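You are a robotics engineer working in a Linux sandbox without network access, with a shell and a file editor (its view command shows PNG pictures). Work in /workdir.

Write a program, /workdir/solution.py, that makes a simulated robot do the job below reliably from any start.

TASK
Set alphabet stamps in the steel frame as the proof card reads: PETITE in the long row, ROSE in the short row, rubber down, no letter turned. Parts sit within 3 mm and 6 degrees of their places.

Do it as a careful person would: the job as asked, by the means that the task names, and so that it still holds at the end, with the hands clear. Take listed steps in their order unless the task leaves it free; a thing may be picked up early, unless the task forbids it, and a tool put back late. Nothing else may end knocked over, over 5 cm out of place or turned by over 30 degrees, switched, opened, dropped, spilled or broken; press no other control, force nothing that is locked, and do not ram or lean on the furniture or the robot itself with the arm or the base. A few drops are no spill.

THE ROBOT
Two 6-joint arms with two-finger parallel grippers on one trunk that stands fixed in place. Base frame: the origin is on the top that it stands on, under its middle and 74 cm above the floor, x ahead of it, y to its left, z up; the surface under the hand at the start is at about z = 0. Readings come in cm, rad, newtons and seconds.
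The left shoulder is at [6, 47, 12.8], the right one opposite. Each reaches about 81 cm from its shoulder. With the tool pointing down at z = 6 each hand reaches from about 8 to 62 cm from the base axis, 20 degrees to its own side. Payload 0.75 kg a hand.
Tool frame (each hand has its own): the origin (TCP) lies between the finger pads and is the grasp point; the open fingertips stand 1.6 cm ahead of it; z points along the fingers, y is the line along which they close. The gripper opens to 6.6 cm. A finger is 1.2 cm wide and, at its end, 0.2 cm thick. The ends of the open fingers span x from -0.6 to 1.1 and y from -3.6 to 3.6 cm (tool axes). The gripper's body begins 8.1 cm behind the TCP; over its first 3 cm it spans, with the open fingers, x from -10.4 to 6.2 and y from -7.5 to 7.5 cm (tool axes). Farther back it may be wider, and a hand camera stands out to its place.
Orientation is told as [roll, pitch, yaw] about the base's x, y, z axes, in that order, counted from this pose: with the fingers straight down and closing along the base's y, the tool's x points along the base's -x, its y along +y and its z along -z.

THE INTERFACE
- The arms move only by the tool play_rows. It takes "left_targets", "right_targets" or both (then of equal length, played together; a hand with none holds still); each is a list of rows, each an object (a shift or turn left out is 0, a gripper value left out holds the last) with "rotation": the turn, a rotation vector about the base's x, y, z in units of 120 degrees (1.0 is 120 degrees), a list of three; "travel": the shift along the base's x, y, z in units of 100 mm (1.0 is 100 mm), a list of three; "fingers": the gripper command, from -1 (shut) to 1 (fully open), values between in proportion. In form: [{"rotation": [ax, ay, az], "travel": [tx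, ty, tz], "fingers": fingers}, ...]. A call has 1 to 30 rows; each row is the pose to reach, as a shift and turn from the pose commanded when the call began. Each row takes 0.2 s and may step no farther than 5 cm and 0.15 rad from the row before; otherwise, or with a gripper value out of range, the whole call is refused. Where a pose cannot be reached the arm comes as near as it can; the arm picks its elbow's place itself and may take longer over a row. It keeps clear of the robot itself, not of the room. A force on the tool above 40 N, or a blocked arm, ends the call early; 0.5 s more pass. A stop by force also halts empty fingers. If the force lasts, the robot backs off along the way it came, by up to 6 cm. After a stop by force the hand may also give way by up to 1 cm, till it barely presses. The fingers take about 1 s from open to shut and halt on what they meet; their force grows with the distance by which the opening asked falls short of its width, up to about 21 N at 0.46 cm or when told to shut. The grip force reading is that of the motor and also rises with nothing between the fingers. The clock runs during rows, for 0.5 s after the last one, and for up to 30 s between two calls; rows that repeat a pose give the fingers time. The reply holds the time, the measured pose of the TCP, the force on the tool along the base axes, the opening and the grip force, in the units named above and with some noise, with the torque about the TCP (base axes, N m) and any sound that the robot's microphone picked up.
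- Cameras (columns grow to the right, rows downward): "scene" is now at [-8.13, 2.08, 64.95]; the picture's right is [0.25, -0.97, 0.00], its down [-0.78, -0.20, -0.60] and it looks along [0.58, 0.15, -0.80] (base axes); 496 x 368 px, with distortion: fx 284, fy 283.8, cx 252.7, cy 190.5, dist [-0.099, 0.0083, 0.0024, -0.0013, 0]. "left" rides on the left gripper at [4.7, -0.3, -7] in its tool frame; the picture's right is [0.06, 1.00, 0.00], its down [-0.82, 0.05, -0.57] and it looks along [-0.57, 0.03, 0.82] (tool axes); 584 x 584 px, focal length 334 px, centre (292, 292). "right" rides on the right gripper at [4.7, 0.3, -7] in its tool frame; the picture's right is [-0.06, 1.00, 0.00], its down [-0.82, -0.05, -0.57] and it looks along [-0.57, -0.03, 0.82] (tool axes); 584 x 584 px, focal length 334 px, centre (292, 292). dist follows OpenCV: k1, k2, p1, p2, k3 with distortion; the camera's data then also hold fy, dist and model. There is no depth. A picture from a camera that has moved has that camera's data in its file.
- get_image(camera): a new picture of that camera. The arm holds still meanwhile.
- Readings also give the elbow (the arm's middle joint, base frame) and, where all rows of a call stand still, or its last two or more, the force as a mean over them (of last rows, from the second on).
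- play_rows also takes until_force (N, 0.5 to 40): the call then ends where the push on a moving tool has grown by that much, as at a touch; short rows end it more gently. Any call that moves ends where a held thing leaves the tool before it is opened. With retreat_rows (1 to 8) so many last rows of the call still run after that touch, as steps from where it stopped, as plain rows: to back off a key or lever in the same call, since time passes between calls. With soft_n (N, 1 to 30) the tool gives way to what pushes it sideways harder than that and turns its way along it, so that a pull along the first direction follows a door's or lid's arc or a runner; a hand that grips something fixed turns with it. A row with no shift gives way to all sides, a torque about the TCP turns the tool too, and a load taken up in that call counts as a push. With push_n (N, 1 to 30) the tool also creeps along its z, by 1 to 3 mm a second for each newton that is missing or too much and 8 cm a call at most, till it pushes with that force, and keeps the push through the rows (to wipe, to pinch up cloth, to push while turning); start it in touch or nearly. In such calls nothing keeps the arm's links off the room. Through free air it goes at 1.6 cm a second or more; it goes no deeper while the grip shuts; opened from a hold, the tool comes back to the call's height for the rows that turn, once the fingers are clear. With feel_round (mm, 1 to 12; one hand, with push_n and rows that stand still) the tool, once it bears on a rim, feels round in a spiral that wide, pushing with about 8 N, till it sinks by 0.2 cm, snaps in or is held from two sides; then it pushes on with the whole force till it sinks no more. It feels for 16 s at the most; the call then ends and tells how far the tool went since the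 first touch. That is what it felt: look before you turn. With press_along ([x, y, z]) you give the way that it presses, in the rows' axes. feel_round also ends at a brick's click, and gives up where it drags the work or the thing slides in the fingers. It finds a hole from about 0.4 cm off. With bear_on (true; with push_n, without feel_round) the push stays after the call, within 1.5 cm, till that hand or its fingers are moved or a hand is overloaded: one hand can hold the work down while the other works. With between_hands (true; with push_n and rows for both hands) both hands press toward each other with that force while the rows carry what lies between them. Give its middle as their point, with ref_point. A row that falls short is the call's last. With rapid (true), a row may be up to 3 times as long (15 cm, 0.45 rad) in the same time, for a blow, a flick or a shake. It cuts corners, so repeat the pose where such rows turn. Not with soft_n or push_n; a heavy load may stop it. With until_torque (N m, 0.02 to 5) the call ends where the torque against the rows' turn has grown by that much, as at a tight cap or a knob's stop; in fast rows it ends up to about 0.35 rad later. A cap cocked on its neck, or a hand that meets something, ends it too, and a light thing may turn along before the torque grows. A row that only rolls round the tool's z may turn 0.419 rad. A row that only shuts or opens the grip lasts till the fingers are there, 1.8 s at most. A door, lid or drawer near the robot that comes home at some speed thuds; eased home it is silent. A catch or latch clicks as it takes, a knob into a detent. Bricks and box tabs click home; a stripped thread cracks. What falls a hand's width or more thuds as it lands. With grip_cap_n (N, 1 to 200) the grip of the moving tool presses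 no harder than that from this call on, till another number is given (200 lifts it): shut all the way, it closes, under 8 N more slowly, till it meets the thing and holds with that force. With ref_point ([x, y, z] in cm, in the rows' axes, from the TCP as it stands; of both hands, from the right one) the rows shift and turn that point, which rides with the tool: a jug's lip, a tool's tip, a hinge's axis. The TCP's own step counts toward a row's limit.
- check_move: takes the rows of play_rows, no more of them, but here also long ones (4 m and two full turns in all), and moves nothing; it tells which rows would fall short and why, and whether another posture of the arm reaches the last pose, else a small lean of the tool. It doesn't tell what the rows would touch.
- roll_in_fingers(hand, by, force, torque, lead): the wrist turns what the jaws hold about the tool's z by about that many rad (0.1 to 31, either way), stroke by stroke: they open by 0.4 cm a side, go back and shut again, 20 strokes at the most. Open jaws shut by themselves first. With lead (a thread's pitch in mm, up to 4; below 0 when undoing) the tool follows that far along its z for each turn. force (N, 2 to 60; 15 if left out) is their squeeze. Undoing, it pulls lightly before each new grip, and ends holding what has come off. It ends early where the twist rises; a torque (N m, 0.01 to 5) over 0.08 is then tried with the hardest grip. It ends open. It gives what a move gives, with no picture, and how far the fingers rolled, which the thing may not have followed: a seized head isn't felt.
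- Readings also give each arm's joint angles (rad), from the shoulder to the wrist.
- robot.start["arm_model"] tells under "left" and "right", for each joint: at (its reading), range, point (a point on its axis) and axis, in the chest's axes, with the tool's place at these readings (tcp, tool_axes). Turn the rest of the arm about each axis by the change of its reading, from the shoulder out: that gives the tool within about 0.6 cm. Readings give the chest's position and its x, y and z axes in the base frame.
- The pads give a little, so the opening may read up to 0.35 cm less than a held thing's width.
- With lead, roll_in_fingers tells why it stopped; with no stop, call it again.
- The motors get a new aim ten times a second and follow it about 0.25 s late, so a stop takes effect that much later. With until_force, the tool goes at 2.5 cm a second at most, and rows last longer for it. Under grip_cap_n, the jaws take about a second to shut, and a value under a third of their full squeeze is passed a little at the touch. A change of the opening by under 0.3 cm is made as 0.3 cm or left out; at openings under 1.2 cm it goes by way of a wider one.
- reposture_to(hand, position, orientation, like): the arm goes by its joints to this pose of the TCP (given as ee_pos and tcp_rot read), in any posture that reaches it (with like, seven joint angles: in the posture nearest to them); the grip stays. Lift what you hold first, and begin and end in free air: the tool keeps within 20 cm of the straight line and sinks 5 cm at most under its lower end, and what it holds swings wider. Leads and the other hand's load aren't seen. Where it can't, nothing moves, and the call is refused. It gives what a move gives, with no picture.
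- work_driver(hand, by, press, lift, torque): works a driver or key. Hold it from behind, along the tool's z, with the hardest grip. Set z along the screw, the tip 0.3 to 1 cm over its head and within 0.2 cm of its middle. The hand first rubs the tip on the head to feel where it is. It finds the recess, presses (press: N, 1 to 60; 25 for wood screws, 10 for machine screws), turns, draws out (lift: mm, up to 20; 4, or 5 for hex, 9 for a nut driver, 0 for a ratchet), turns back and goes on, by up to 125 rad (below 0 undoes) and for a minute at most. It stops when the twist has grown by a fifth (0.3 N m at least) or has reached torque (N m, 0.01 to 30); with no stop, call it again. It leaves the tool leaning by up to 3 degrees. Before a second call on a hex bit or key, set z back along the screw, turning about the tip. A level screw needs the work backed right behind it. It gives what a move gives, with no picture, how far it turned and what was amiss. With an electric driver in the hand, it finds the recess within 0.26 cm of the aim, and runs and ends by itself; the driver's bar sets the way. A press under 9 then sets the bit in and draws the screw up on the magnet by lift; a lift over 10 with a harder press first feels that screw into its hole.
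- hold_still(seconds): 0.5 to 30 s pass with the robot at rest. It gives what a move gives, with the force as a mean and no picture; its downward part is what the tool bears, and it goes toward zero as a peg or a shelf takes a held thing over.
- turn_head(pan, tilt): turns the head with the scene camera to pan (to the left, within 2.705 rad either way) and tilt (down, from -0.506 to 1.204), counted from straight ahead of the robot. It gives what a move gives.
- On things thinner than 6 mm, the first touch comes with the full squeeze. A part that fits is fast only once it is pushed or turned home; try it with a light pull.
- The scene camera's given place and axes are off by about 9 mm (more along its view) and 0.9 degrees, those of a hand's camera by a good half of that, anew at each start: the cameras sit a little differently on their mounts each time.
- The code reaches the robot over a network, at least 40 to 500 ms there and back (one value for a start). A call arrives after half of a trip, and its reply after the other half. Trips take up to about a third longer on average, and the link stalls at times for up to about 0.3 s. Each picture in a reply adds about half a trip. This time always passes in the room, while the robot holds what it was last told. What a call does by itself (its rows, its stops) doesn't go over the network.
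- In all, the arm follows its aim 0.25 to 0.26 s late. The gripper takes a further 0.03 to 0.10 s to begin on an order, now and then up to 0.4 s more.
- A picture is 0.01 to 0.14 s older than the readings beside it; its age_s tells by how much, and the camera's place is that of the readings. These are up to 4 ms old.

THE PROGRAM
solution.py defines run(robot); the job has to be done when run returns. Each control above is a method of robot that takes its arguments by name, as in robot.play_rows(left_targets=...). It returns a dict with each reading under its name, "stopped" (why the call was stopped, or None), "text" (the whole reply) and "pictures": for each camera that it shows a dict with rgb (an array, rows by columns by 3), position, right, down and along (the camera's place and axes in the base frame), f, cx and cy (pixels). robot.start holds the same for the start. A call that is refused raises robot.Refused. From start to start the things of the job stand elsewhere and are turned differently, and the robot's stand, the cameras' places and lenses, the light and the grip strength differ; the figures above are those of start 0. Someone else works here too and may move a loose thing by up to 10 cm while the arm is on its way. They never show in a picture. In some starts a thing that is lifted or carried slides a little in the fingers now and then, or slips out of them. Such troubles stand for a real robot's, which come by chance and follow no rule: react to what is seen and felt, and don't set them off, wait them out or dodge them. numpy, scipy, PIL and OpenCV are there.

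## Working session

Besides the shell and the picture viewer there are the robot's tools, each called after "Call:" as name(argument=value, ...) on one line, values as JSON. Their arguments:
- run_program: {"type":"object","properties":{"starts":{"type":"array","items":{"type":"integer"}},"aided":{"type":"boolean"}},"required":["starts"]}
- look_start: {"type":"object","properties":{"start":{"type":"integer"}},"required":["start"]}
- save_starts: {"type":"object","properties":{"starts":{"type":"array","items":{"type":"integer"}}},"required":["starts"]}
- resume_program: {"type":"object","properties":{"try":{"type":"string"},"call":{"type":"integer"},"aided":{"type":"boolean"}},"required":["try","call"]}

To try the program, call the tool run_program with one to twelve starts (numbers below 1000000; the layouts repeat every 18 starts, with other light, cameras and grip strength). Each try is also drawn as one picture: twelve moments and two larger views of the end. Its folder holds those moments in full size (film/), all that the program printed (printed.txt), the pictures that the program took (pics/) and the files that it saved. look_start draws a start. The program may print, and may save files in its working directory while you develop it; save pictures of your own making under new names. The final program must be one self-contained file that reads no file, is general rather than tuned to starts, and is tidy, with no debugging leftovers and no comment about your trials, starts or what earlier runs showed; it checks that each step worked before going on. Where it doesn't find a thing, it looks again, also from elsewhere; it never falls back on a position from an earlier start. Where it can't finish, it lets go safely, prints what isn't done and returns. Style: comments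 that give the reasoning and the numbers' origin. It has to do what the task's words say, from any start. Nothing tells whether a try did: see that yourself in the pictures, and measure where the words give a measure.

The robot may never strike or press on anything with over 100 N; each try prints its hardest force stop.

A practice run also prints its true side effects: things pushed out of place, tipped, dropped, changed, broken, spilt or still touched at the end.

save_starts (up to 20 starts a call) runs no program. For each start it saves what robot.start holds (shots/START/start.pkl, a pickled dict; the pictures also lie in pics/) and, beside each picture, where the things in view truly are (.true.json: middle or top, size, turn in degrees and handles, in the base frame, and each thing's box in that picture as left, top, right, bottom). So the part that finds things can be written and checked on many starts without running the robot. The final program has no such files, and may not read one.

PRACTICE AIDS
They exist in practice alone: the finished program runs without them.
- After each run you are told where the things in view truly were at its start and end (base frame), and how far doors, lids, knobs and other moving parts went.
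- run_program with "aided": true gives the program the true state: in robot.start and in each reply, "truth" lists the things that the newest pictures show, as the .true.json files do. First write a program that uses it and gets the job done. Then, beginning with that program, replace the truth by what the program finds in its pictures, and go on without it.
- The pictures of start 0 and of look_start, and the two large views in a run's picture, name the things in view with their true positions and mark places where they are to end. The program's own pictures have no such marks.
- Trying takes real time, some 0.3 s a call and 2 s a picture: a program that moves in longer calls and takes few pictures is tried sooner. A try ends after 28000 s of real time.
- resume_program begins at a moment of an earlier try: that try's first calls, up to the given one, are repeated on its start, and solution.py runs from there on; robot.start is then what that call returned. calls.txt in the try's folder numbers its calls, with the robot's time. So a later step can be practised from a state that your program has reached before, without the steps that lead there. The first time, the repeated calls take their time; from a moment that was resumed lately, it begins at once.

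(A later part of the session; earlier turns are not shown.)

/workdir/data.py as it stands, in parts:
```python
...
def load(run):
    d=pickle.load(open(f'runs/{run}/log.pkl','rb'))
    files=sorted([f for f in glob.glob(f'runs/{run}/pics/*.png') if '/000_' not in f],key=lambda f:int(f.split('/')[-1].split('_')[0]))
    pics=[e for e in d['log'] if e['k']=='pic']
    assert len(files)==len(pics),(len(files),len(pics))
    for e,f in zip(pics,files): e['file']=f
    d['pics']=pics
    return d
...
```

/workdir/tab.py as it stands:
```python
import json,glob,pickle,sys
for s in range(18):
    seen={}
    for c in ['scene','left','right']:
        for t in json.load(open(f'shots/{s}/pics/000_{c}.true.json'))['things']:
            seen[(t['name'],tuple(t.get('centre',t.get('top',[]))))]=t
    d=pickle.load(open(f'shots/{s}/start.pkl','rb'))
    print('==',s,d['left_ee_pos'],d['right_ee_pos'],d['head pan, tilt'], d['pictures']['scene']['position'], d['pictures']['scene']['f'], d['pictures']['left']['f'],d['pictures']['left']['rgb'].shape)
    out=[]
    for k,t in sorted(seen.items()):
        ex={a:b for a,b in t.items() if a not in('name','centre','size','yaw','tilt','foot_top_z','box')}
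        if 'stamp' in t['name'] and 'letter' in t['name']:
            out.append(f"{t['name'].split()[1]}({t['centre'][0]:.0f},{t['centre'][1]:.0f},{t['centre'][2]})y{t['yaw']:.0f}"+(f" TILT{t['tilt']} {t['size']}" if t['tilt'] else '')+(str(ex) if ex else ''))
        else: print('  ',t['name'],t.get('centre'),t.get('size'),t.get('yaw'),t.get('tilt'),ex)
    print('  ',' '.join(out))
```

```bash
cd /workdir && cat collect.py data.py t11.py m.py; python3 tab.py | head -150
```

```text
import numpy as np, pickle, time, os
from scipy.spatial.transform import Rotation as Rot
R0=np.diag([-1.,1,-1])
SH={'left':np.array([6,47.]),'right':np.array([6,-47.])}
def wrap(a): return (a+np.pi)%(2*np.pi)-np.pi
def run(robot):
    st={'r':robot.start}; log=[]; cmd={}; truth={}
    rng=np.random.default_rng(int(abs(robot.start['pictures']['scene']['f'])*10))
    def strip(r): return {k:v for k,v in r.items() if k not in('pictures','text')}
    def note(r):
        for t in r.get('truth',[]):
            if 'size' in t: truth[(t['name'],round(t['centre'][0]),round(t['centre'][1]))]=t
    note(robot.start)
    def az(h,p): return np.arctan2(p[1]-SH[h][1],p[0]-SH[h][0])
    def Rof(h,p,rel,tilt): return Rot.from_rotvec([tilt[0],tilt[1],0]).as_matrix()@Rot.from_euler('z',az(h,p)+rel).as_matrix()@R0
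    def go(h,p,yaw,tilt=(0,0),f=None,hold=2,tag=''):
        p=np.array(p,float); tilt=np.array(tilt,float); rel=np.clip(wrap(yaw-az(h,p)),-2.9,2.9)
        p0,rel0,t0=cmd[h]
        n=int(max(np.linalg.norm(p-p0)/3.5,(abs(rel-rel0)+2*abs(az(h,p)-az(h,p0))+np.linalg.norm(tilt-t0))/0.14))+1
        path=[(p0+(p-p0)*s,rel0+(rel-rel0)*s,t0+(tilt-t0)*s) for s in np.minimum(1,np.arange(1,n+1+hold)/n)]
        for i in range(0,len(path),30):
            a=cmd[h]; Ra=Rof(h,*a)
            rows=[dict(travel=list((b[0]-a[0])/10),rotation=list(Rot.from_matrix(Rof(h,*b)@Ra.T).as_rotvec()/np.radians(120))) for b in path[i:i+30]]
            if f is not None:
                for r in rows: r['fingers']=f
            st['r']=robot.play_rows(**{h+'_targets':rows}); cmd[h]=path[i:i+30][-1]
            if st['r']['stopped']: print('STOP',st['r']['stopped'])
        log.append(dict(k='go',h=h,p=p,R=Rof(h,*cmd[h]),r=strip(st['r']),tag=tag))
    def pic(c,tag=''):
        r=robot.get_image(camera=c); note(r)
        log.append(dict(k='pic',h=c,cam={k:v for k,v in r['pictures'][c].items() if k!='rgb'},r=strip(st['r']),tag=tag))
    for h,s in(('left',1),('right',-1)):
        p=np.array([33,45.*s,24]); st['r']=robot.reposture_to(hand=h,position=list(p),orientation=[0,0,0]); cmd[h]=(p,-az(h,p),np.zeros(2))
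    fr=[t for t in truth.values() if 'frame' in t['name']][0]; fc=np.array(fr['centre'])
    st['r']=robot.turn_head(pan=0.15,tilt=1.0); pic('scene')
    for h,s in(('left',1),('right',-1)):
        go(h,[30,28*s,20],-1.0*s,hold=4); pic(h,'fing')
        for f in(0.5,0,-0.35,-0.7,-1,1):
            st['r']=robot.play_rows(**{h+'_targets':[dict(fingers=f)]*3}); pic(h,'fing')
        todo=[t for t in truth.values() if 'letter' in t['name'] and 16<np.linalg.norm(np.array(t['centre'][:2])-SH[h])<53]
        todo.sort(key=lambda t:az(h,t['centre']))
        for t in todo:
            c=np.array(t['centre']); yaw=az(h,c)+rng.uniform(-2.5,2.5)
            go(h,[c[0],c[1],17],yaw,hold=3); pic(h,'high')
            if not(c[0]>38 and abs(c[1]-fc[1])<20):
                go(h,[c[0],c[1],rng.uniform(9.5,11)],yaw,hold=3); pic(h,'low'); go(h,[c[0],c[1],17],yaw,hold=0)
        if np.linalg.norm(fc[:2]-SH[h])<52:
            for k in range(10):
                p=fc+[rng.uniform(-5,3),rng.uniform(-2,8)*s,0]; p[2]=17 if k==0 else rng.uniform(9.5,15)
                go(h,p,az(h,p)+rng.uniform(-2.8,2.8),tilt=rng.uniform(-.15,.15,2),hold=3); pic(h,'frame')
            p0=fc+[0,3*s,0]; p0[2]=9.5
            for k in range(20):
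                go(h,p0+rng.normal(0,0.25,3),-1.57*s,hold=2); pic(h,'small')
            go(h,p0+[0,0,10],-1.57*s)
        go(h,[33,45*s,24],0)
    pickle.dump(dict(log=log,truth=list(truth.values()),start=strip(robot.start)),open('log.pkl','wb'))
import pickle,glob,numpy as np,cv2,json
from scipy.spatial.transform import Rotation as Rot
R0=np.diag([-1.,1,-1])
def load(run):
    d=pickle.load(open(f'runs/{run}/log.pkl','rb'))
    files=sorted([f for f in glob.glob(f'runs/{run}/pics/*.png') if '/000_' not in f],key=lambda f:int(f.split('/')[-1].split('_')[0]))
    pics=[e for e in d['log'] if e['k']=='pic']
    assert len(files)==len(pics),(len(files),len(pics))
    for e,f in zip(pics,files): e['file']=f
    d['pics']=pics
    return d
def T(R,p):
    M=np.eye(4);M[:3,:3]=R;M[:3,3]=p;return M
def camT(c):
    R=np.stack([c['right'],c['down'],c['along']],1); u,_,v=np.linalg.svd(R); return T(u@v,c['position'])
def toolT(r,h): return T(Rot.from_euler('xyz',r[h+'_tcp_rot']).as_matrix()@R0,r[h+'_ee_pos'])
def thingT(t): return T(Rot.from_euler('z',t['yaw'],degrees=True).as_matrix(),t['centre'])
RUNS=['004_start0','004_start3','004_start13','004_start16','004_start12']
import data,pickle,time,sys
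from sol import *
np.set_printoptions(precision=2,suppress=True,linewidth=190)
for run in data.RUNS:
    d=data.load(run); fr=[t for t in d['truth'] if 'frame' in t['name']][0]; F=data.thingT(fr);F[2,3]=.6
    B=data.thingT([t for t in d['truth'] if 'board' in t['name']][0])
    surf=lambda x,y: .6*np.all(abs(carry(inverse(B),[x,y,0])[:2])<BOARD_HALF)
    st=[t for t in d['truth'] if 'letter' in t['name']]
    ms=[ArmModel('left'),ArmModel('right')]; cal=Calibration(ms); mk=cal.add_mark(F,.6)
    pic=lambda e:dict(e['cam'],rgb=cv2.imread(e['file'])[:,:,::-1])
    for m in ms:
        es=[e for e in d['pics'] if e['h']==m.name and e['tag'] in('high','frame')]
        print(run,m.name,m.calibrate_mount([pic(e) for e in es[-3:]]),(m.mount-CAMERA_MOUNTS[m.name])[:3,3])
    m=ms[0]
    for e in [e for e in d['pics'] if e['h']=='left' and e['tag']=='frame'][:3]:
        p=pic(e); v=m.view(p,6.6); f=locate(v,cal.marks[0],frame_edges(v,F),[.05]*3+[.7]*3,(v.pose@inverse(m.mount))[:3,3]); cal.add_sighting(m,p,v,0,f); cal.solve()
    marks={}; errs=[];t0=time.time();n=0;miss=0
    for e in [e for e in d['pics'] if e['h']=='left' and e['tag'] in('high','low')]:
        p=pic(e); v=m.view(p,6.6); S=upright_stamps(v,surf); n+=1; got=[]
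        for s in S:
            i=np.argmin([apart(s.fit.pose,data.thingT(t)) for t in st]); t=st[i]; dd=step_between(data.thingT(t),s.fit.pose); got.append(i)
            if t['name'].split()[1].upper()!=s.letter or np.linalg.norm(dd[3:])>1.5 or (abs(dd[2])>.1 and s.letter not in 'IO'): print('  BAD',e['file'],t['name'],s.letter,dd,s.fit.share); continue
            errs.append(np.r_[dd[3:],s.fit.share,read_letter(v,s.fit.pose)[2],s.detail])
            if abs(dd[2])>1: continue
            if i not in marks: marks[i]=cal.add_mark(s.fit.pose,t['centre'][2])
            cal.add_sighting(m,p,v,marks[i],s.fit)
        for i,t in enumerate(st):
            P=data.thingT(t)
            if i not in got and not t['tilt'] and v.sees(carry(P,rectangle(-1.4,1.4,-1.4,1.4,2.3))).all() and apart(P,v.pose)<1.3*(v.pose[2,3]-5.2): print('  miss',e['file'],t['name'])
        cal.solve()
    errs=np.array(errs); print('  n',len(errs),'mean',errs.mean(0),'sd',errs.std(0),'min',errs.min(0)[3:],'t/pic',(time.time()-t0)/n); print('  ',np.degrees(m.errors[:8]),m.errors[8:11],m.errors[13:])
import sys,cv2,numpy as np
# usage: m.py out cols scale files...
out,cols,sc=sys.argv[1],int(sys.argv[2]),float(sys.argv[3])
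ims=[]
for f in sys.argv[4:]:
    im=cv2.imread(f); im=cv2.resize(im,None,fx=sc,fy=sc,interpolation=cv2.INTER_AREA if sc<1 else cv2.INTER_CUBIC)
    cv2.putText(im,f.split('/')[-1][:-4],(5,im.shape[0]-8),0,0.5,(0,255,255),1); ims.append(im)
H=max(i.shape[0] for i in ims);W=max(i.shape[1] for i in ims)
ims=[cv2.copyMakeBorder(i,0,H-i.shape[0],0,W-i.shape[1],0) for i in ims]
while len(ims)%cols: ims.append(np.zeros_like(ims[0]))
cv2.imwrite(out,np.vstack([np.hstack(ims[i:i+cols]) for i in range(0,len(ims),cols)]))
== 0 [32.64, 13.58, 24.49] [33.18, -11.77, 24.72] [0.258, 0.93] [-8.13  2.08 64.95] 284.0 334.1 (584, 584, 3)
   green craft board [35.0, 22.0, 0.3] [74.0, 29.0, 0.6] -90.0 0 {}
   proof card [45.1, 22.0, 6.8] [22.0, 7.8, 12.4] -90.0 0 {}
   steel stamp frame [29.4, 22.0, 1.8] [20.0, 12.8, 2.4] -90.0 0 {}
   c(32,7,2.9)y170 e(32,-8,2.9)y56 e(37,-18,1.1)y84 TILT90 [2.2, 2.2, 4.6] e(43,-8,2.9)y86 i(47,4,2.9)y-68 l(26,37,2.9)y7 o(21,1,2.9)y151 p(43,41,2.9)y-107 q(26,1,2.9)y89 r(23,50,2.9)y-65 s(36,44,2.9)y-122 t(30,55,2.9)y-168 t(31,35,2.9)y-176
== 1 [39.58, 46.84, 27.48] [26.64, -39.22, 28.2] [-0.096, 0.908] [-7.74 -0.8  65.14] 270.2 334.1 (584, 584, 3)
   keepsake box [34.5, -65.0, 2.4] [20.0, 20.0, 4.8] -90.0 0 {}
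   napkin [54.9, 58.5, 2.5] None None None {'corners': [[52.9, 67.5, 4.3], [52.0, 45.8, 1.5], [61.9, 49.4, 4.8], [57.1, 68.8, 1.0]], 'top_z': 6.9, 'own_corners': [[57.9, 67.7, 0.2], [52.7, 61.9, 1.0], [56.8, 46.8, 0.0], [61.9, 49.4, 4.8]], 'lies_open': 0.18}
   steel stamp frame [29.4, -3.0, 1.8] [20.0, 12.8, 2.4] -90.0 0 {}
   c(32,-18,2.9)y170 e(22,-22,2.9)y-9 e(38,-25,2.9)y64 e(47,-26,2.9)y123 f(32,18,2.9)y84 i(43,-17,2.9)y165 o(16,-27,2.3)y73 p(38,12,2.9)y90 q(26,-24,2.9)y89 r(18,33,2.3)y77 s(45,15,2.9)y-51 t(21,12,2.9)y-37 t(41,27,2.9)y28
== 2 [31.85, 15.22, 21.63] [32.83, -12.62, 21.58] [0.251, 1.016] [-8.69  1.88 64.28] 287.3 334.1 (584, 584, 3)
   green craft board [35.0, 17.4, 0.3] [74.0, 29.0, 0.6] -91.0 0 {}
   proof card [45.1, 17.2, 6.8] [22.0, 7.8, 12.4] -91.0 0 {}
   steel stamp frame [29.4, 17.4, 1.8] [20.0, 12.8, 2.4] -91.0 0 {}
   c(32,2,2.9)y169 e(38,-16,2.9)y157 e(40,-5,2.9)y66 e(44,-13,2.9)y-3 i(45,-3,2.9)y41 l(26,32,2.9)y6 o(13,-8,2.3)y-18 p(48,31,2.9)y-83 q(26,-4,2.9)y88 r(22,45,2.9)y18 s(38,38,2.9)y-91 t(34,54,2.9)y93 t(43,44,2.9)y87
== 3 [33.47, 11.03, 21.49] [32.7, -12.95, 21.61] [0.426, 1.063] [-9.46  2.96 63.94] 282.6 334.1 (584, 584, 3)
   green craft board [35.0, 12.0, 0.3] [74.0, 29.0, 0.6] -90.0 0 {}
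   proof card [45.1, 12.0, 6.8] [22.0, 7.8, 12.4] -90.0 0 {}
   steel stamp frame [29.4, 12.0, 1.8] [20.0, 12.8, 2.4] -90.0 0 {}
   c(32,-3,2.9)y170 e(18,22,1.1)y-64 TILT90 [2.2, 2.2, 4.6] e(31,-15,2.9)y114 e(42,-11,2.9)y-47 i(44,-5,2.9)y-108 l(26,27,2.9)y7 o(17,-16,1.1)y74 TILT90 [2.2, 2.2, 4.6] p(36,31,2.9)y-62 q(26,-9,2.9)y89 r(23,44,2.9)y-100 s(44,28,2.9)y84 t(43,42,2.9)y-114 t(47,37,2.9)y-162
== 4 [40.43, 30.87, 24.02] [27.88, -7.03, 27.18] [0.332, 0.981] [-8.63  2.53 64.55] 245.7 334.1 (584, 584, 3)
   green craft board [35.0, 22.0, 0.3] [74.0, 29.0, 0.6] -90.0 0 {}
   proof card [45.1, 22.0, 6.8] [22.0, 7.8, 12.4] -90.0 0 {}
   steel stamp frame [29.4, 22.0, 1.8] [20.0, 12.8, 2.4] -90.0 0 {}
   e(27,7,2.9)y-146 e(33,-13,2.9)y125 e(40,-2,2.9)y-137 f(32,43,2.9)y84 i(46,8,2.9)y39 l(26,37,2.9)y7 o(24,-9,2.9)y89 p(40,42,2.9)y43 q(26,1,2.9)y89 r(28,55,2.9)y168 s(47,39,2.9)y140 t(42,57,2.9)y-145 t(47,45,2.9)y-167
== 5 [34.71, 6.02, 21.46] [39.93, -26.02, 21.61] [0.372, 0.916] [-8.33  3.   65.07] 271.7 334.1 (584, 584, 3)
   green craft board [34.1, 13.5, 0.3] [74.0, 29.0, 0.6] -89.0 0 {}
   proof card [44.2, 13.7, 6.8] [22.0, 7.8, 12.4] -89.0 0 {}
   steel stamp frame [28.6, 13.4, 1.8] [20.0, 12.8, 2.4] -89.0 0 {}
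   c(31,-2,2.9)y171 e(34,-22,2.9)y37 e(35,-15,2.9)y57 e(39,-19,2.9)y12 i(44,-4,2.9)y158 l(25,28,2.9)y8 o(16,-15,1.1)y159 TILT90 [2.2, 2.2, 4.6] p(39,28,2.9)y-119 q(26,-8,2.9)y90 r(26,49,2.9)y-42 s(37,20,2.9)y9 t(31,44,2.9)y-82 t(46,44,2.9)y-25
== 6 [35.73, 21.71, 21.63] [27.52, -8.48, 27.35] [0.349, 0.96] [-8.54  2.71 64.71] 285.4 334.1 (584, 584, 3)
   green craft board [33.9, 22.8, 0.3] [74.0, 29.0, 0.6] -91.0 0 {}
   proof card [44.0, 22.7, 6.8] [22.0, 7.8, 12.4] -91.0 0 {}
   steel stamp frame [28.3, 22.8, 1.8] [20.0, 12.8, 2.4] -91.0 0 {}
   c(31,8,2.9)y169 e(20,2,2.9)y17 e(32,-16,2.3)y-5 e(34,-7,2.9)y116 i(41,9,2.9)y-147 l(25,38,2.9)y7 o(22,-13,2.9)y107 p(37,4,2.9)y132 q(25,2,2.9)y89 r(20,47,2.9)y-135 s(44,42,2.9)y121 t(37,64,1.1)y179 TILT90 [2.2, 2.2, 4.6] t(46,48,2.9)y17
== 7 [32.86, 12.88, 21.57] [36.91, -19.32, 21.6] [0.354, 1.091] [-9.47  2.42 63.74] 306.4 334.1 (584, 584, 3)
   green craft board [35.0, 17.0, 0.3] [74.0, 29.0, 0.6] -90.0 0 {}
   proof card [45.1, 17.0, 6.8] [22.0, 7.8, 12.4] -90.0 0 {}
   steel stamp frame [29.4, 17.0, 1.8] [20.0, 12.8, 2.4] -90.0 0 {}
   c(32,2,2.9)y170 e(32,-12,2.9)y124 e(34,-8,2.9)y-180 e(46,-7,2.9)y133 i(39,-0,2.9)y15 l(26,32,2.9)y7 o(16,-8,2.3)y-132 p(36,39,2.9)y176 q(26,-4,2.9)y89 r(28,49,2.9)y118 s(47,36,2.9)y-126 t(18,36,1.1)y115 TILT90 [2.2, 2.2, 4.6] t(36,43,2.9)y91
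== 8 [34.97, 4.19, 21.41] [30.54, -28.64, 29.79] [-0.014, 0.878] [-7.5  -0.12 65.39] 280.1 334.1 (584, 584, 3)
   green craft board [35.0, 7.0, 0.3] [74.0, 29.0, 0.6] -90.0 0 {}
   proof card [45.1, 7.0, 6.8] [22.0, 7.8, 12.4] -90.0 0 {}
   steel stamp frame [29.4, 7.0, 1.8] [20.0, 12.8, 2.4] -90.0 0 {}
   c(32,-8,2.9)y170 e(27,-7,2.9)y-170 e(34,-18,2.9)y-101 e(37,-28,2.9)y-63 i(41,-14,2.9)y28 l(26,22,2.9)y7 o(15,-22,2.3)y-169 p(37,21,2.9)y14 q(26,-14,2.9)y89 r(27,39,2.9)y95 s(46,28,2.9)y16 t(32,35,2.9)y-109 t(45,37,2.9)y-136
== 9 [34.52, 7.17, 24.23] [33.76, -24.58, 21.77] [0.328, 1.028] [-8.95  2.4  64.19] 291.2 334.1 (584, 584, 3)
   green craft board [35.0, 7.0, 0.3] [74.0, 29.0, 0.6] -90.0 0 {}
   proof card [45.1, 7.0, 6.8] [22.0, 7.8, 12.4] -90.0 0 {}
   steel stamp frame [29.4, 7.0, 1.8] [20.0, 12.8, 2.4] -90.0 0 {}
   c(32,-8,2.9)y170 e(21,20,2.9)y46 e(31,-18,2.9)y82 e(45,-17,2.9)y-140 i(45,-11,2.9)y137 l(26,22,2.9)y7 o(8,-16,2.3)y41 p(47,24,2.9)y75 q(26,-14,2.9)y89 r(25,38,2.9)y-155 s(41,24,2.9)y95 t(41,37,2.9)y-116 t(46,32,2.9)y81
== 10 [38.85, 62.35, 20.3] [28.04, -21.5, 29.59] [0.054, 0.972] [-8.15  0.42 64.62] 263.8 334.1 (584, 584, 3)
   napkin [54.9, 68.5, 2.5] None None None {'corners': [[52.9, 77.5, 4.3], [51.9, 55.8, 1.5], [61.9, 59.4, 4.8], [57.1, 78.8, 1.0]], 'top_z': 6.9, 'own_corners': [[57.9, 77.7, 0.2], [52.7, 71.9, 1.0], [56.8, 56.8, 0.0], [61.9, 59.4, 4.8]], 'lies_open': 0.18}
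   steel stamp frame [29.4, 7.0, 1.8] [20.0, 12.8, 2.4] -90.0 0 {}
   b(26,28,2.9)y81 c(32,-8,2.9)y170 e(16,-11,1.1)y-125 TILT90 [2.2, 2.2, 4.6] e(34,-22,2.9)y-135 e(43,-20,2.9)y47 f(32,28,2.9)y84 i(41,-13,2.9)y52 o(8,-14,2.3)y74 p(39,22,2.9)y90 q(26,-14,2.9)y89 r(15,31,2.3)y169 s(43,28,2.9)y-20 t(31,36,2.9)y148 t(32,40,2.9)y-40
== 11 [34.62, 6.61, 23.83] [35.74, -21.46, 21.66] [0.356, 0.955] [-8.52  2.78 64.76] 289.1 334.1 (584, 584, 3)
   green craft board [35.0, 17.0, 0.3] [74.0, 29.0, 0.6] -90.0 0 {}
   keepsake box [34.5, -45.0, 2.4] [20.0, 20.0, 4.8] -90.0 0 {}
   proof card [45.1, 17.0, 6.8] [22.0, 7.8, 12.4] -90.0 0 {}
   steel stamp frame [29.4, 17.0, 1.8] [20.0, 12.8, 2.4] -90.0 0 {}
   c(32,2,2.9)y170 e(33,-16,2.9)y115 e(37,-20,2.9)y-179 e(42,-12,2.9)y-75 i(39,-2,2.9)y76 l(26,32,2.9)y7 o(17,-11,1.1)y108 TILT90 [2.2, 2.2, 4.6] p(41,31,2.9)y-159 q(26,-4,2.9)y89 r(24,51,2.9)y-28 s(45,38,2.9)y27 t(30,51,2.9)y-169
== 12 [33.83, 10.0, 21.52] [30.63, -17.58, 24.49] [0.155, 0.906] [-7.79  1.29 65.16] 249.6 334.1 (584, 584, 3)
   green craft board [35.0, 17.0, 0.3] [74.0, 29.0, 0.6] -90.0 0 {}
   proof card [45.1, 17.0, 6.8] [22.0, 7.8, 12.4] -90.0 0 {}
   steel stamp frame [29.4, 17.0, 1.8] [20.0, 12.8, 2.4] -90.0 0 {}
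   c(32,2,2.9)y170 e(37,-17,2.9)y-8 e(43,-16,2.9)y-79 e(44,-12,2.9)y13 i(36,-4,2.9)y96 l(26,32,2.9)y7 o(21,-6,2.9)y109 p(38,32,2.9)y90 q(26,-4,2.9)y89 r(18,39,1.1)y-76 TILT90 [2.2, 2.2, 4.6] s(44,39,2.9)y-30 t(36,48,2.9)y24 t(41,46,2.9)y107
== 13 [38.82, 62.36, 20.62] [27.12, -22.77, 30.85] [0.059, 0.967] [-8.12  0.47 64.66] 246.7 334.1 (584, 584, 3)
   napkin [54.9, 68.5, 2.5] None None None {'corners': [[52.9, 77.5, 4.3], [51.9, 55.8, 1.5], [61.9, 59.4, 4.8], [57.1, 78.8, 1.0]], 'top_z': 6.9, 'own_corners': [[57.9, 77.7, 0.2], [52.7, 71.9, 1.0], [56.8, 56.8, 0.0], [61.9, 59.4, 4.8]], 'lies_open': 0.18}
   steel stamp frame [28.5, 4.3, 1.8] [20.0, 12.8, 2.4] -4.0 0 {}
   b(26,28,2.9)y81 c(32,-8,2.9)y170 e(31,-12,2.9)y-90 e(38,-15,2.9)y99 e(47,-25,2.9)y80 f(32,28,2.9)y84 i(44,-9,2.9)y-116 o(25,-26,2.9)y8 p(46,27,2.9)y-1 q(26,-14,2.9)y89 r(14,31,2.3)y27 s(43,25,2.9)y78 t(31,42,2.9)y7 t(45,32,2.9)y57
== 14 [31.41, 16.26, 26.24] [32.34, -13.9, 21.6] [0.401, 0.897] [-8.3   3.27 65.23] 269.2 334.1 (584, 584, 3)
   green craft board [35.0, 17.0, 0.3] [74.0, 29.0, 0.6] -90.0 0 {}
   proof card [45.1, 17.0, 6.8] [22.0, 7.8, 12.4] -90.0 0 {}
   steel stamp frame [29.4, 17.0, 1.8] [20.0, 12.8, 2.4] -90.0 0 {}
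   c(32,2,2.9)y170 e(21,-1,2.9)y172 e(38,-12,2.9)y-16 e(46,-6,2.9)y-112 i(40,-2,2.9)y85 l(26,32,2.9)y7 o(17,-9,1.1)y73 TILT90 [2.2, 2.2, 4.6] p(40,36,2.9)y-72 q(26,-4,2.9)y89 r(21,44,2.9)y-128 s(46,34,2.9)y41 t(31,48,2.9)y153 t(46,43,2.9)y-26
== 15 [33.67, 10.37, 21.52] [36.2, -20.71, 21.62] [0.3, 1.086] [-9.31  2.07 63.77] 306.2 334.1 (584, 584, 3)
   green craft board [35.0, 12.0, 0.3] [74.0, 29.0, 0.6] -90.0 0 {}
   proof card [45.1, 12.0, 6.8] [22.0, 7.8, 12.4] -90.0 0 {}
   steel stamp frame [29.4, 12.0, 1.8] [20.0, 12.8, 2.4] -90.0 0 {}
   c(32,-3,2.9)y170 e(26,-2,2.9)y-20 e(38,-22,2.9)y-20 e(46,-19,2.9)y96 i(40,-2,2.9)y2 l(26,27,2.9)y7 o(17,-15,1.1)y108 TILT90 [2.2, 2.2, 4.6] p(46,34,2.9)y156 q(26,-9,2.9)y89 r(24,42,2.9)y-28 s(40,31,2.9)y16 t(29,48,2.9)y-32 t(40,46,2.9)y-124
== 16 [28.14, 6.59, 26.45] [36.28, -20.64, 21.7] [0.236, 1.152] [-9.72  1.5  63.33] 275.9 334.1 (584, 584, 3)
   green craft board [35.0, 7.0, 0.3] [74.0, 29.0, 0.6] -90.0 0 {}
   proof card [45.1, 7.0, 6.8] [22.0, 7.8, 12.4] -90.0 0 {}
   steel stamp frame [29.4, 7.0, 1.8] [20.0, 12.8, 2.4] -90.0 0 {}
   c(32,-8,2.9)y170 e(34,20,2.9)y126 e(34,-26,2.9)y40 e(44,-22,2.9)y-69 i(37,-11,2.9)y35 l(26,22,2.9)y7 o(23,-22,2.9)y36 p(40,24,2.9)y107 q(26,-14,2.9)y89 r(17,37,2.3)y59 s(38,28,2.9)y-90 t(17,23,1.1)y93 TILT90 [2.2, 2.2, 4.6] t(43,32,2.9)y-123
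== 17 [32.9, 12.72, 21.53] [32.82, -12.62, 21.58] [0.26, 0.834] [-7.54  2.25 65.76] 263.6 334.1 (584, 584, 3)
   green craft board [35.0, 17.0, 0.3] [74.0, 29.0, 0.6] -90.0 0 {}
   proof card [45.1, 17.0, 6.8] [22.0, 7.8, 12.4] -90.0 0 {}
   steel stamp frame [29.4, 17.0, 1.8] [20.0, 12.8, 2.4] -90.0 0 {}
   c(32,2,2.9)y170 e(22,-4,2.9)y-149 e(32,-2,2.9)y-28 e(35,-16,2.9)y9 i(45,2,2.9)y-176 l(26,32,2.9)y7 o(22,-12,2.9)y-138 p(40,32,2.9)y-62 q(26,-4,2.9)y89 r(24,52,2.9)y29 s(36,38,2.9)y-11 t(39,52,2.9)y-39 t(41,47,2.9)y76
```

```bash
cd /workdir && ls runs runs/004_start0 | head -60; python3 m.py v/a.png 3 1 shots/0/pics/*scene*.png shots/1/pics/*scene*.png shots/3/pics/*scene*.png runs/004_start0/pics/*scene*.png runs/004_start3/pics/*scene*.png runs/004_start13/pics/*scene*.png
```

```text
runs:
002_start1
003_start0
004_start0
004_start12
004_start13
004_start16
004_start3
005_start4
006_start4
007_start13

runs/004_start0:
calls.txt
film
film.png
log.pkl
pics
printed.txt
solution.py
```

View /workdir/v/a.png

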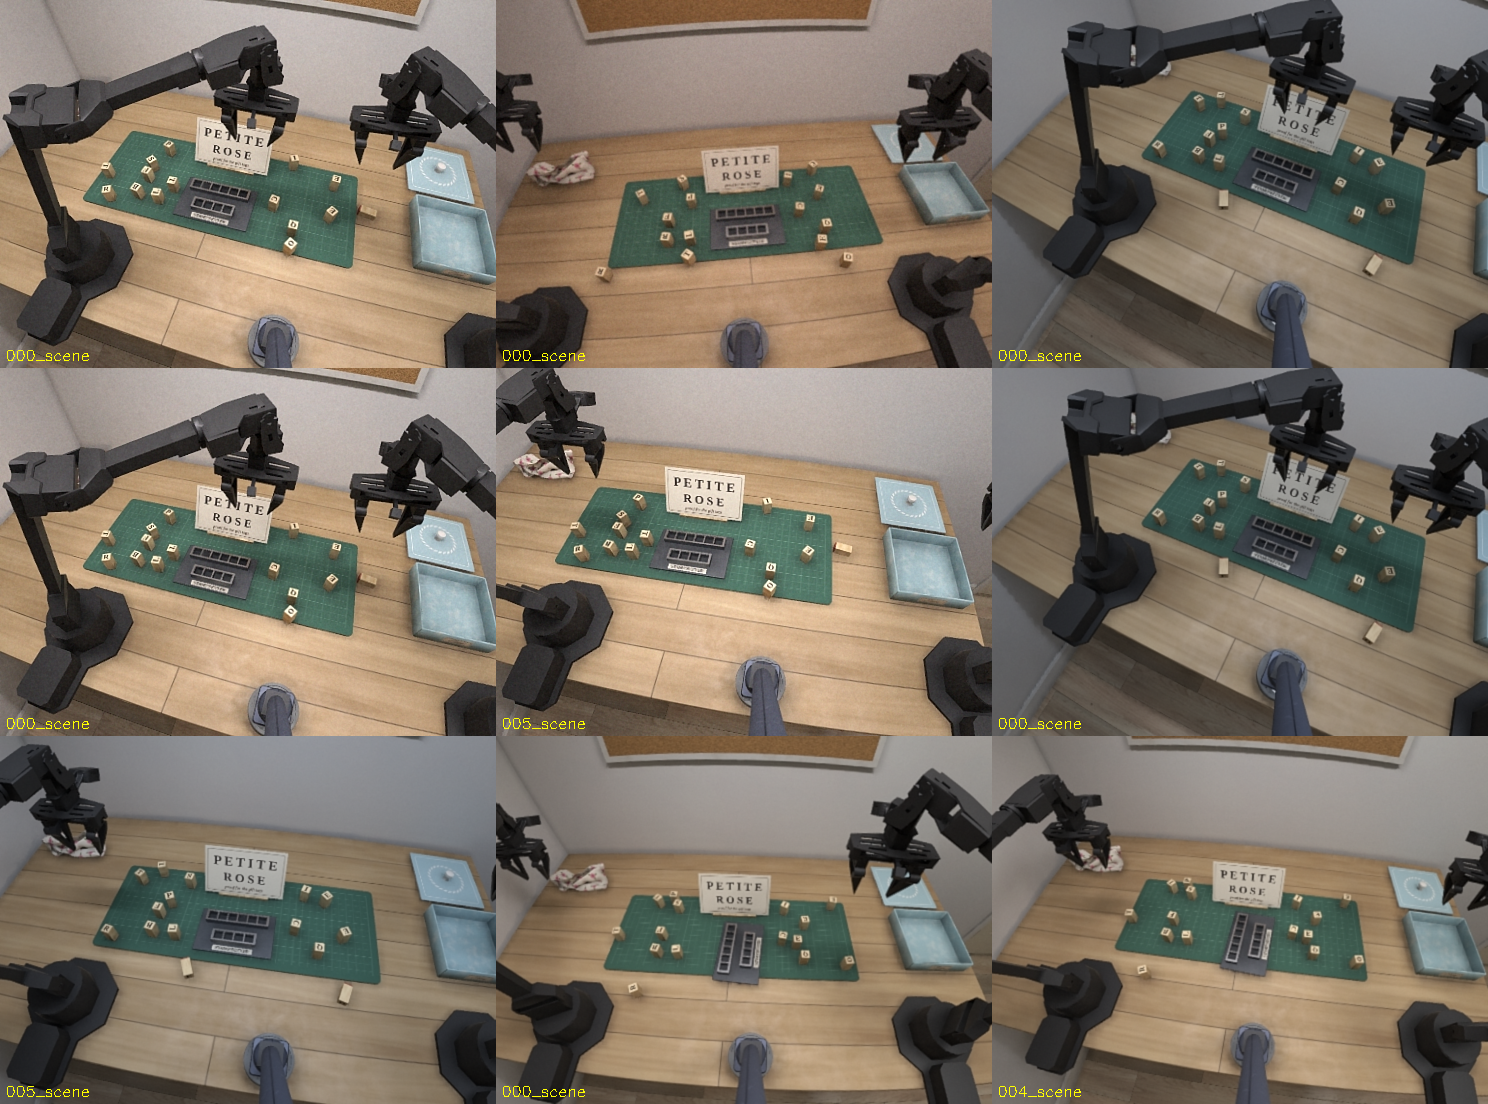

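```bash
cd /workdir && ls runs/004_start12/film; python3 -c "
import pickle
for i in range(18):
    d=pickle.load(open(f'shots/{i}/start.pkl','rb')); p=d['pictures']['scene']; print(i,{k:v for k,v in p.items() if k not in('rgb','right','down','along','position')},p['rgb'].shape, d['chest position'] if 'chest position' in d else '')
print(d.keys())
"; python3 m.py v/a.png 2 1 $(ls runs/004_start12/film/* | sed -n '2p;7p')
```

```text
00_0s.png
01_16s.png
02_32s.png
03_55s.png
04_75s.png
05_91s.png
06_114s.png
07_133s.png
08_157s.png
09_189s.png
10_211s.png
11_241s.png
0 {'f': 284.0, 'cx': 252.7, 'cy': 190.5, 'fy': 283.8, 'dist': array([-0.099 ,  0.0083,  0.0024, -0.0013,  0.    ]), 'model': 'radial', 'age_s': 0.084} (368, 496, 3) [-0.01, 0.01, 12.81]
1 {'f': 270.2, 'cx': 252.7, 'cy': 190.5, 'fy': 270.0, 'dist': array([-0.099 ,  0.0083,  0.0024, -0.0013,  0.    ]), 'model': 'radial', 'age_s': 0.071} (368, 496, 3) [-0.01, -0.01, 12.79]
2 {'f': 287.3, 'cx': 252.7, 'cy': 190.5, 'fy': 287.1, 'dist': array([-0.099 ,  0.0083,  0.0024, -0.0013,  0.    ]), 'model': 'radial', 'age_s': 0.113} (368, 496, 3) [0.0, -0.02, 12.79]
3 {'f': 282.6, 'cx': 252.7, 'cy': 190.5, 'fy': 282.3, 'dist': array([-0.099 ,  0.0083,  0.0024, -0.0013,  0.    ]), 'model': 'radial', 'age_s': 0.118} (368, 496, 3) [0.0, 0.0, 12.8]
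4 {'f': 245.7, 'cx': 252.7, 'cy': 190.5, 'fy': 245.5, 'dist': array([-0.099 ,  0.0083,  0.0024, -0.0013,  0.    ]), 'model': 'radial', 'age_s': 0.053} (368, 496, 3) [-0.02, 0.01, 12.8]
5 {'f': 271.7, 'cx': 252.7, 'cy': 190.5, 'fy': 271.5, 'dist': array([-0.099 ,  0.0083,  0.0024, -0.0013,  0.    ]), 'model': 'radial', 'age_s': 0.038} (368, 496, 3) [0.02, 0.01, 12.8]
6 {'f': 285.4, 'cx': 252.7, 'cy': 190.5, 'fy': 285.1, 'dist': array([-0.099 ,  0.0083,  0.0024, -0.0013,  0.    ]), 'model': 'radial', 'age_s': 0.021} (368, 496, 3) [0.01, -0.0, 12.8]
7 {'f': 306.4, 'cx': 252.7, 'cy': 190.5, 'fy': 306.2, 'dist': array([-0.099 ,  0.0083,  0.0024, -0.0013,  0.    ]), 'model': 'radial', 'age_s': 0.017} (368, 496, 3) [0.01, 0.01, 12.8]
8 {'f': 280.1, 'cx': 252.7, 'cy': 190.5, 'fy': 279.9, 'dist': array([-0.099 ,  0.0083,  0.0024, -0.0013,  0.    ]), 'model': 'radial', 'age_s': 0.037} (368, 496, 3) [-0.01, 0.01, 12.78]
9 {'f': 291.2, 'cx': 252.7, 'cy': 190.5, 'fy': 291.0, 'dist': array([-0.099 ,  0.0083,  0.0024, -0.0013,  0.    ]), 'model': 'radial', 'age_s': 0.053} (368, 496, 3) [-0.0, -0.01, 12.81]
10 {'f': 263.8, 'cx': 252.7, 'cy': 190.5, 'fy': 263.6, 'dist': array([-0.099 ,  0.0083,  0.0024, -0.0013,  0.    ]), 'model': 'radial', 'age_s': 0.08} (368, 496, 3) [0.0, -0.01, 12.81]
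11 {'f': 289.1, 'cx': 252.7, 'cy': 190.5, 'fy': 288.8, 'dist': array([-0.099 ,  0.0083,  0.0024, -0.0013,  0.    ]), 'model': 'radial', 'age_s': 0.101} (368, 496, 3) [0.01, -0.0, 12.79]
12 {'f': 249.6, 'cx': 252.7, 'cy': 190.5, 'fy': 249.4, 'dist': array([-0.099 ,  0.0083,  0.0024, -0.0013,  0.    ]), 'model': 'radial', 'age_s': 0.131} (368, 496, 3) [-0.0, -0.01, 12.8]
13 {'f': 246.7, 'cx': 252.7, 'cy': 190.5, 'fy': 246.4, 'dist': array([-0.099 ,  0.0083,  0.0024, -0.0013,  0.    ]), 'model': 'radial', 'age_s': 0.122} (368, 496, 3) [-0.01, 0.0, 12.79]
14 {'f': 269.2, 'cx': 252.7, 'cy': 190.5, 'fy': 269.0, 'dist': array([-0.099 ,  0.0083,  0.0024, -0.0013,  0.    ]), 'model': 'radial', 'age_s': 0.021} (368, 496, 3) [0.0, 0.0, 12.8]
15 {'f': 306.2, 'cx': 252.7, 'cy': 190.5, 'fy': 306.0, 'dist': array([-0.099 ,  0.0083,  0.0024, -0.0013,  0.    ]), 'model': 'radial', 'age_s': 0.105} (368, 496, 3) [0.01, -0.0, 12.81]
16 {'f': 275.9, 'cx': 252.7, 'cy': 190.5, 'fy': 275.6, 'dist': array([-0.099 ,  0.0083,  0.0024, -0.0013,  0.    ]), 'model': 'radial', 'age_s': 0.028} (368, 496, 3) [-0.0, -0.01, 12.79]
17 {'f': 263.6, 'cx': 252.7, 'cy': 190.5, 'fy': 263.4, 'dist': array([-0.099 ,  0.0083,  0.0024, -0.0013,  0.    ]), 'model': 'radial', 'age_s': 0.015} (368, 496, 3) [0.0, 0.02, 12.79]
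dict_keys(['stopped', 'text', 'clock', 'left_ee_pos', 'left_tcp_rot', 'left_force', 'left_moment', 'left_finger_gap', 'left_gripper_force', 'left_joint angles', 'left_elbow', 'right_ee_pos', 'right_tcp_rot', 'right_force', 'right_moment', 'right_finger_gap', 'right_gripper_force', 'right_joint angles', 'right_elbow', 'chest position', 'chest axes', 'head pan, tilt', 'pictures', 'arm_model'])
```

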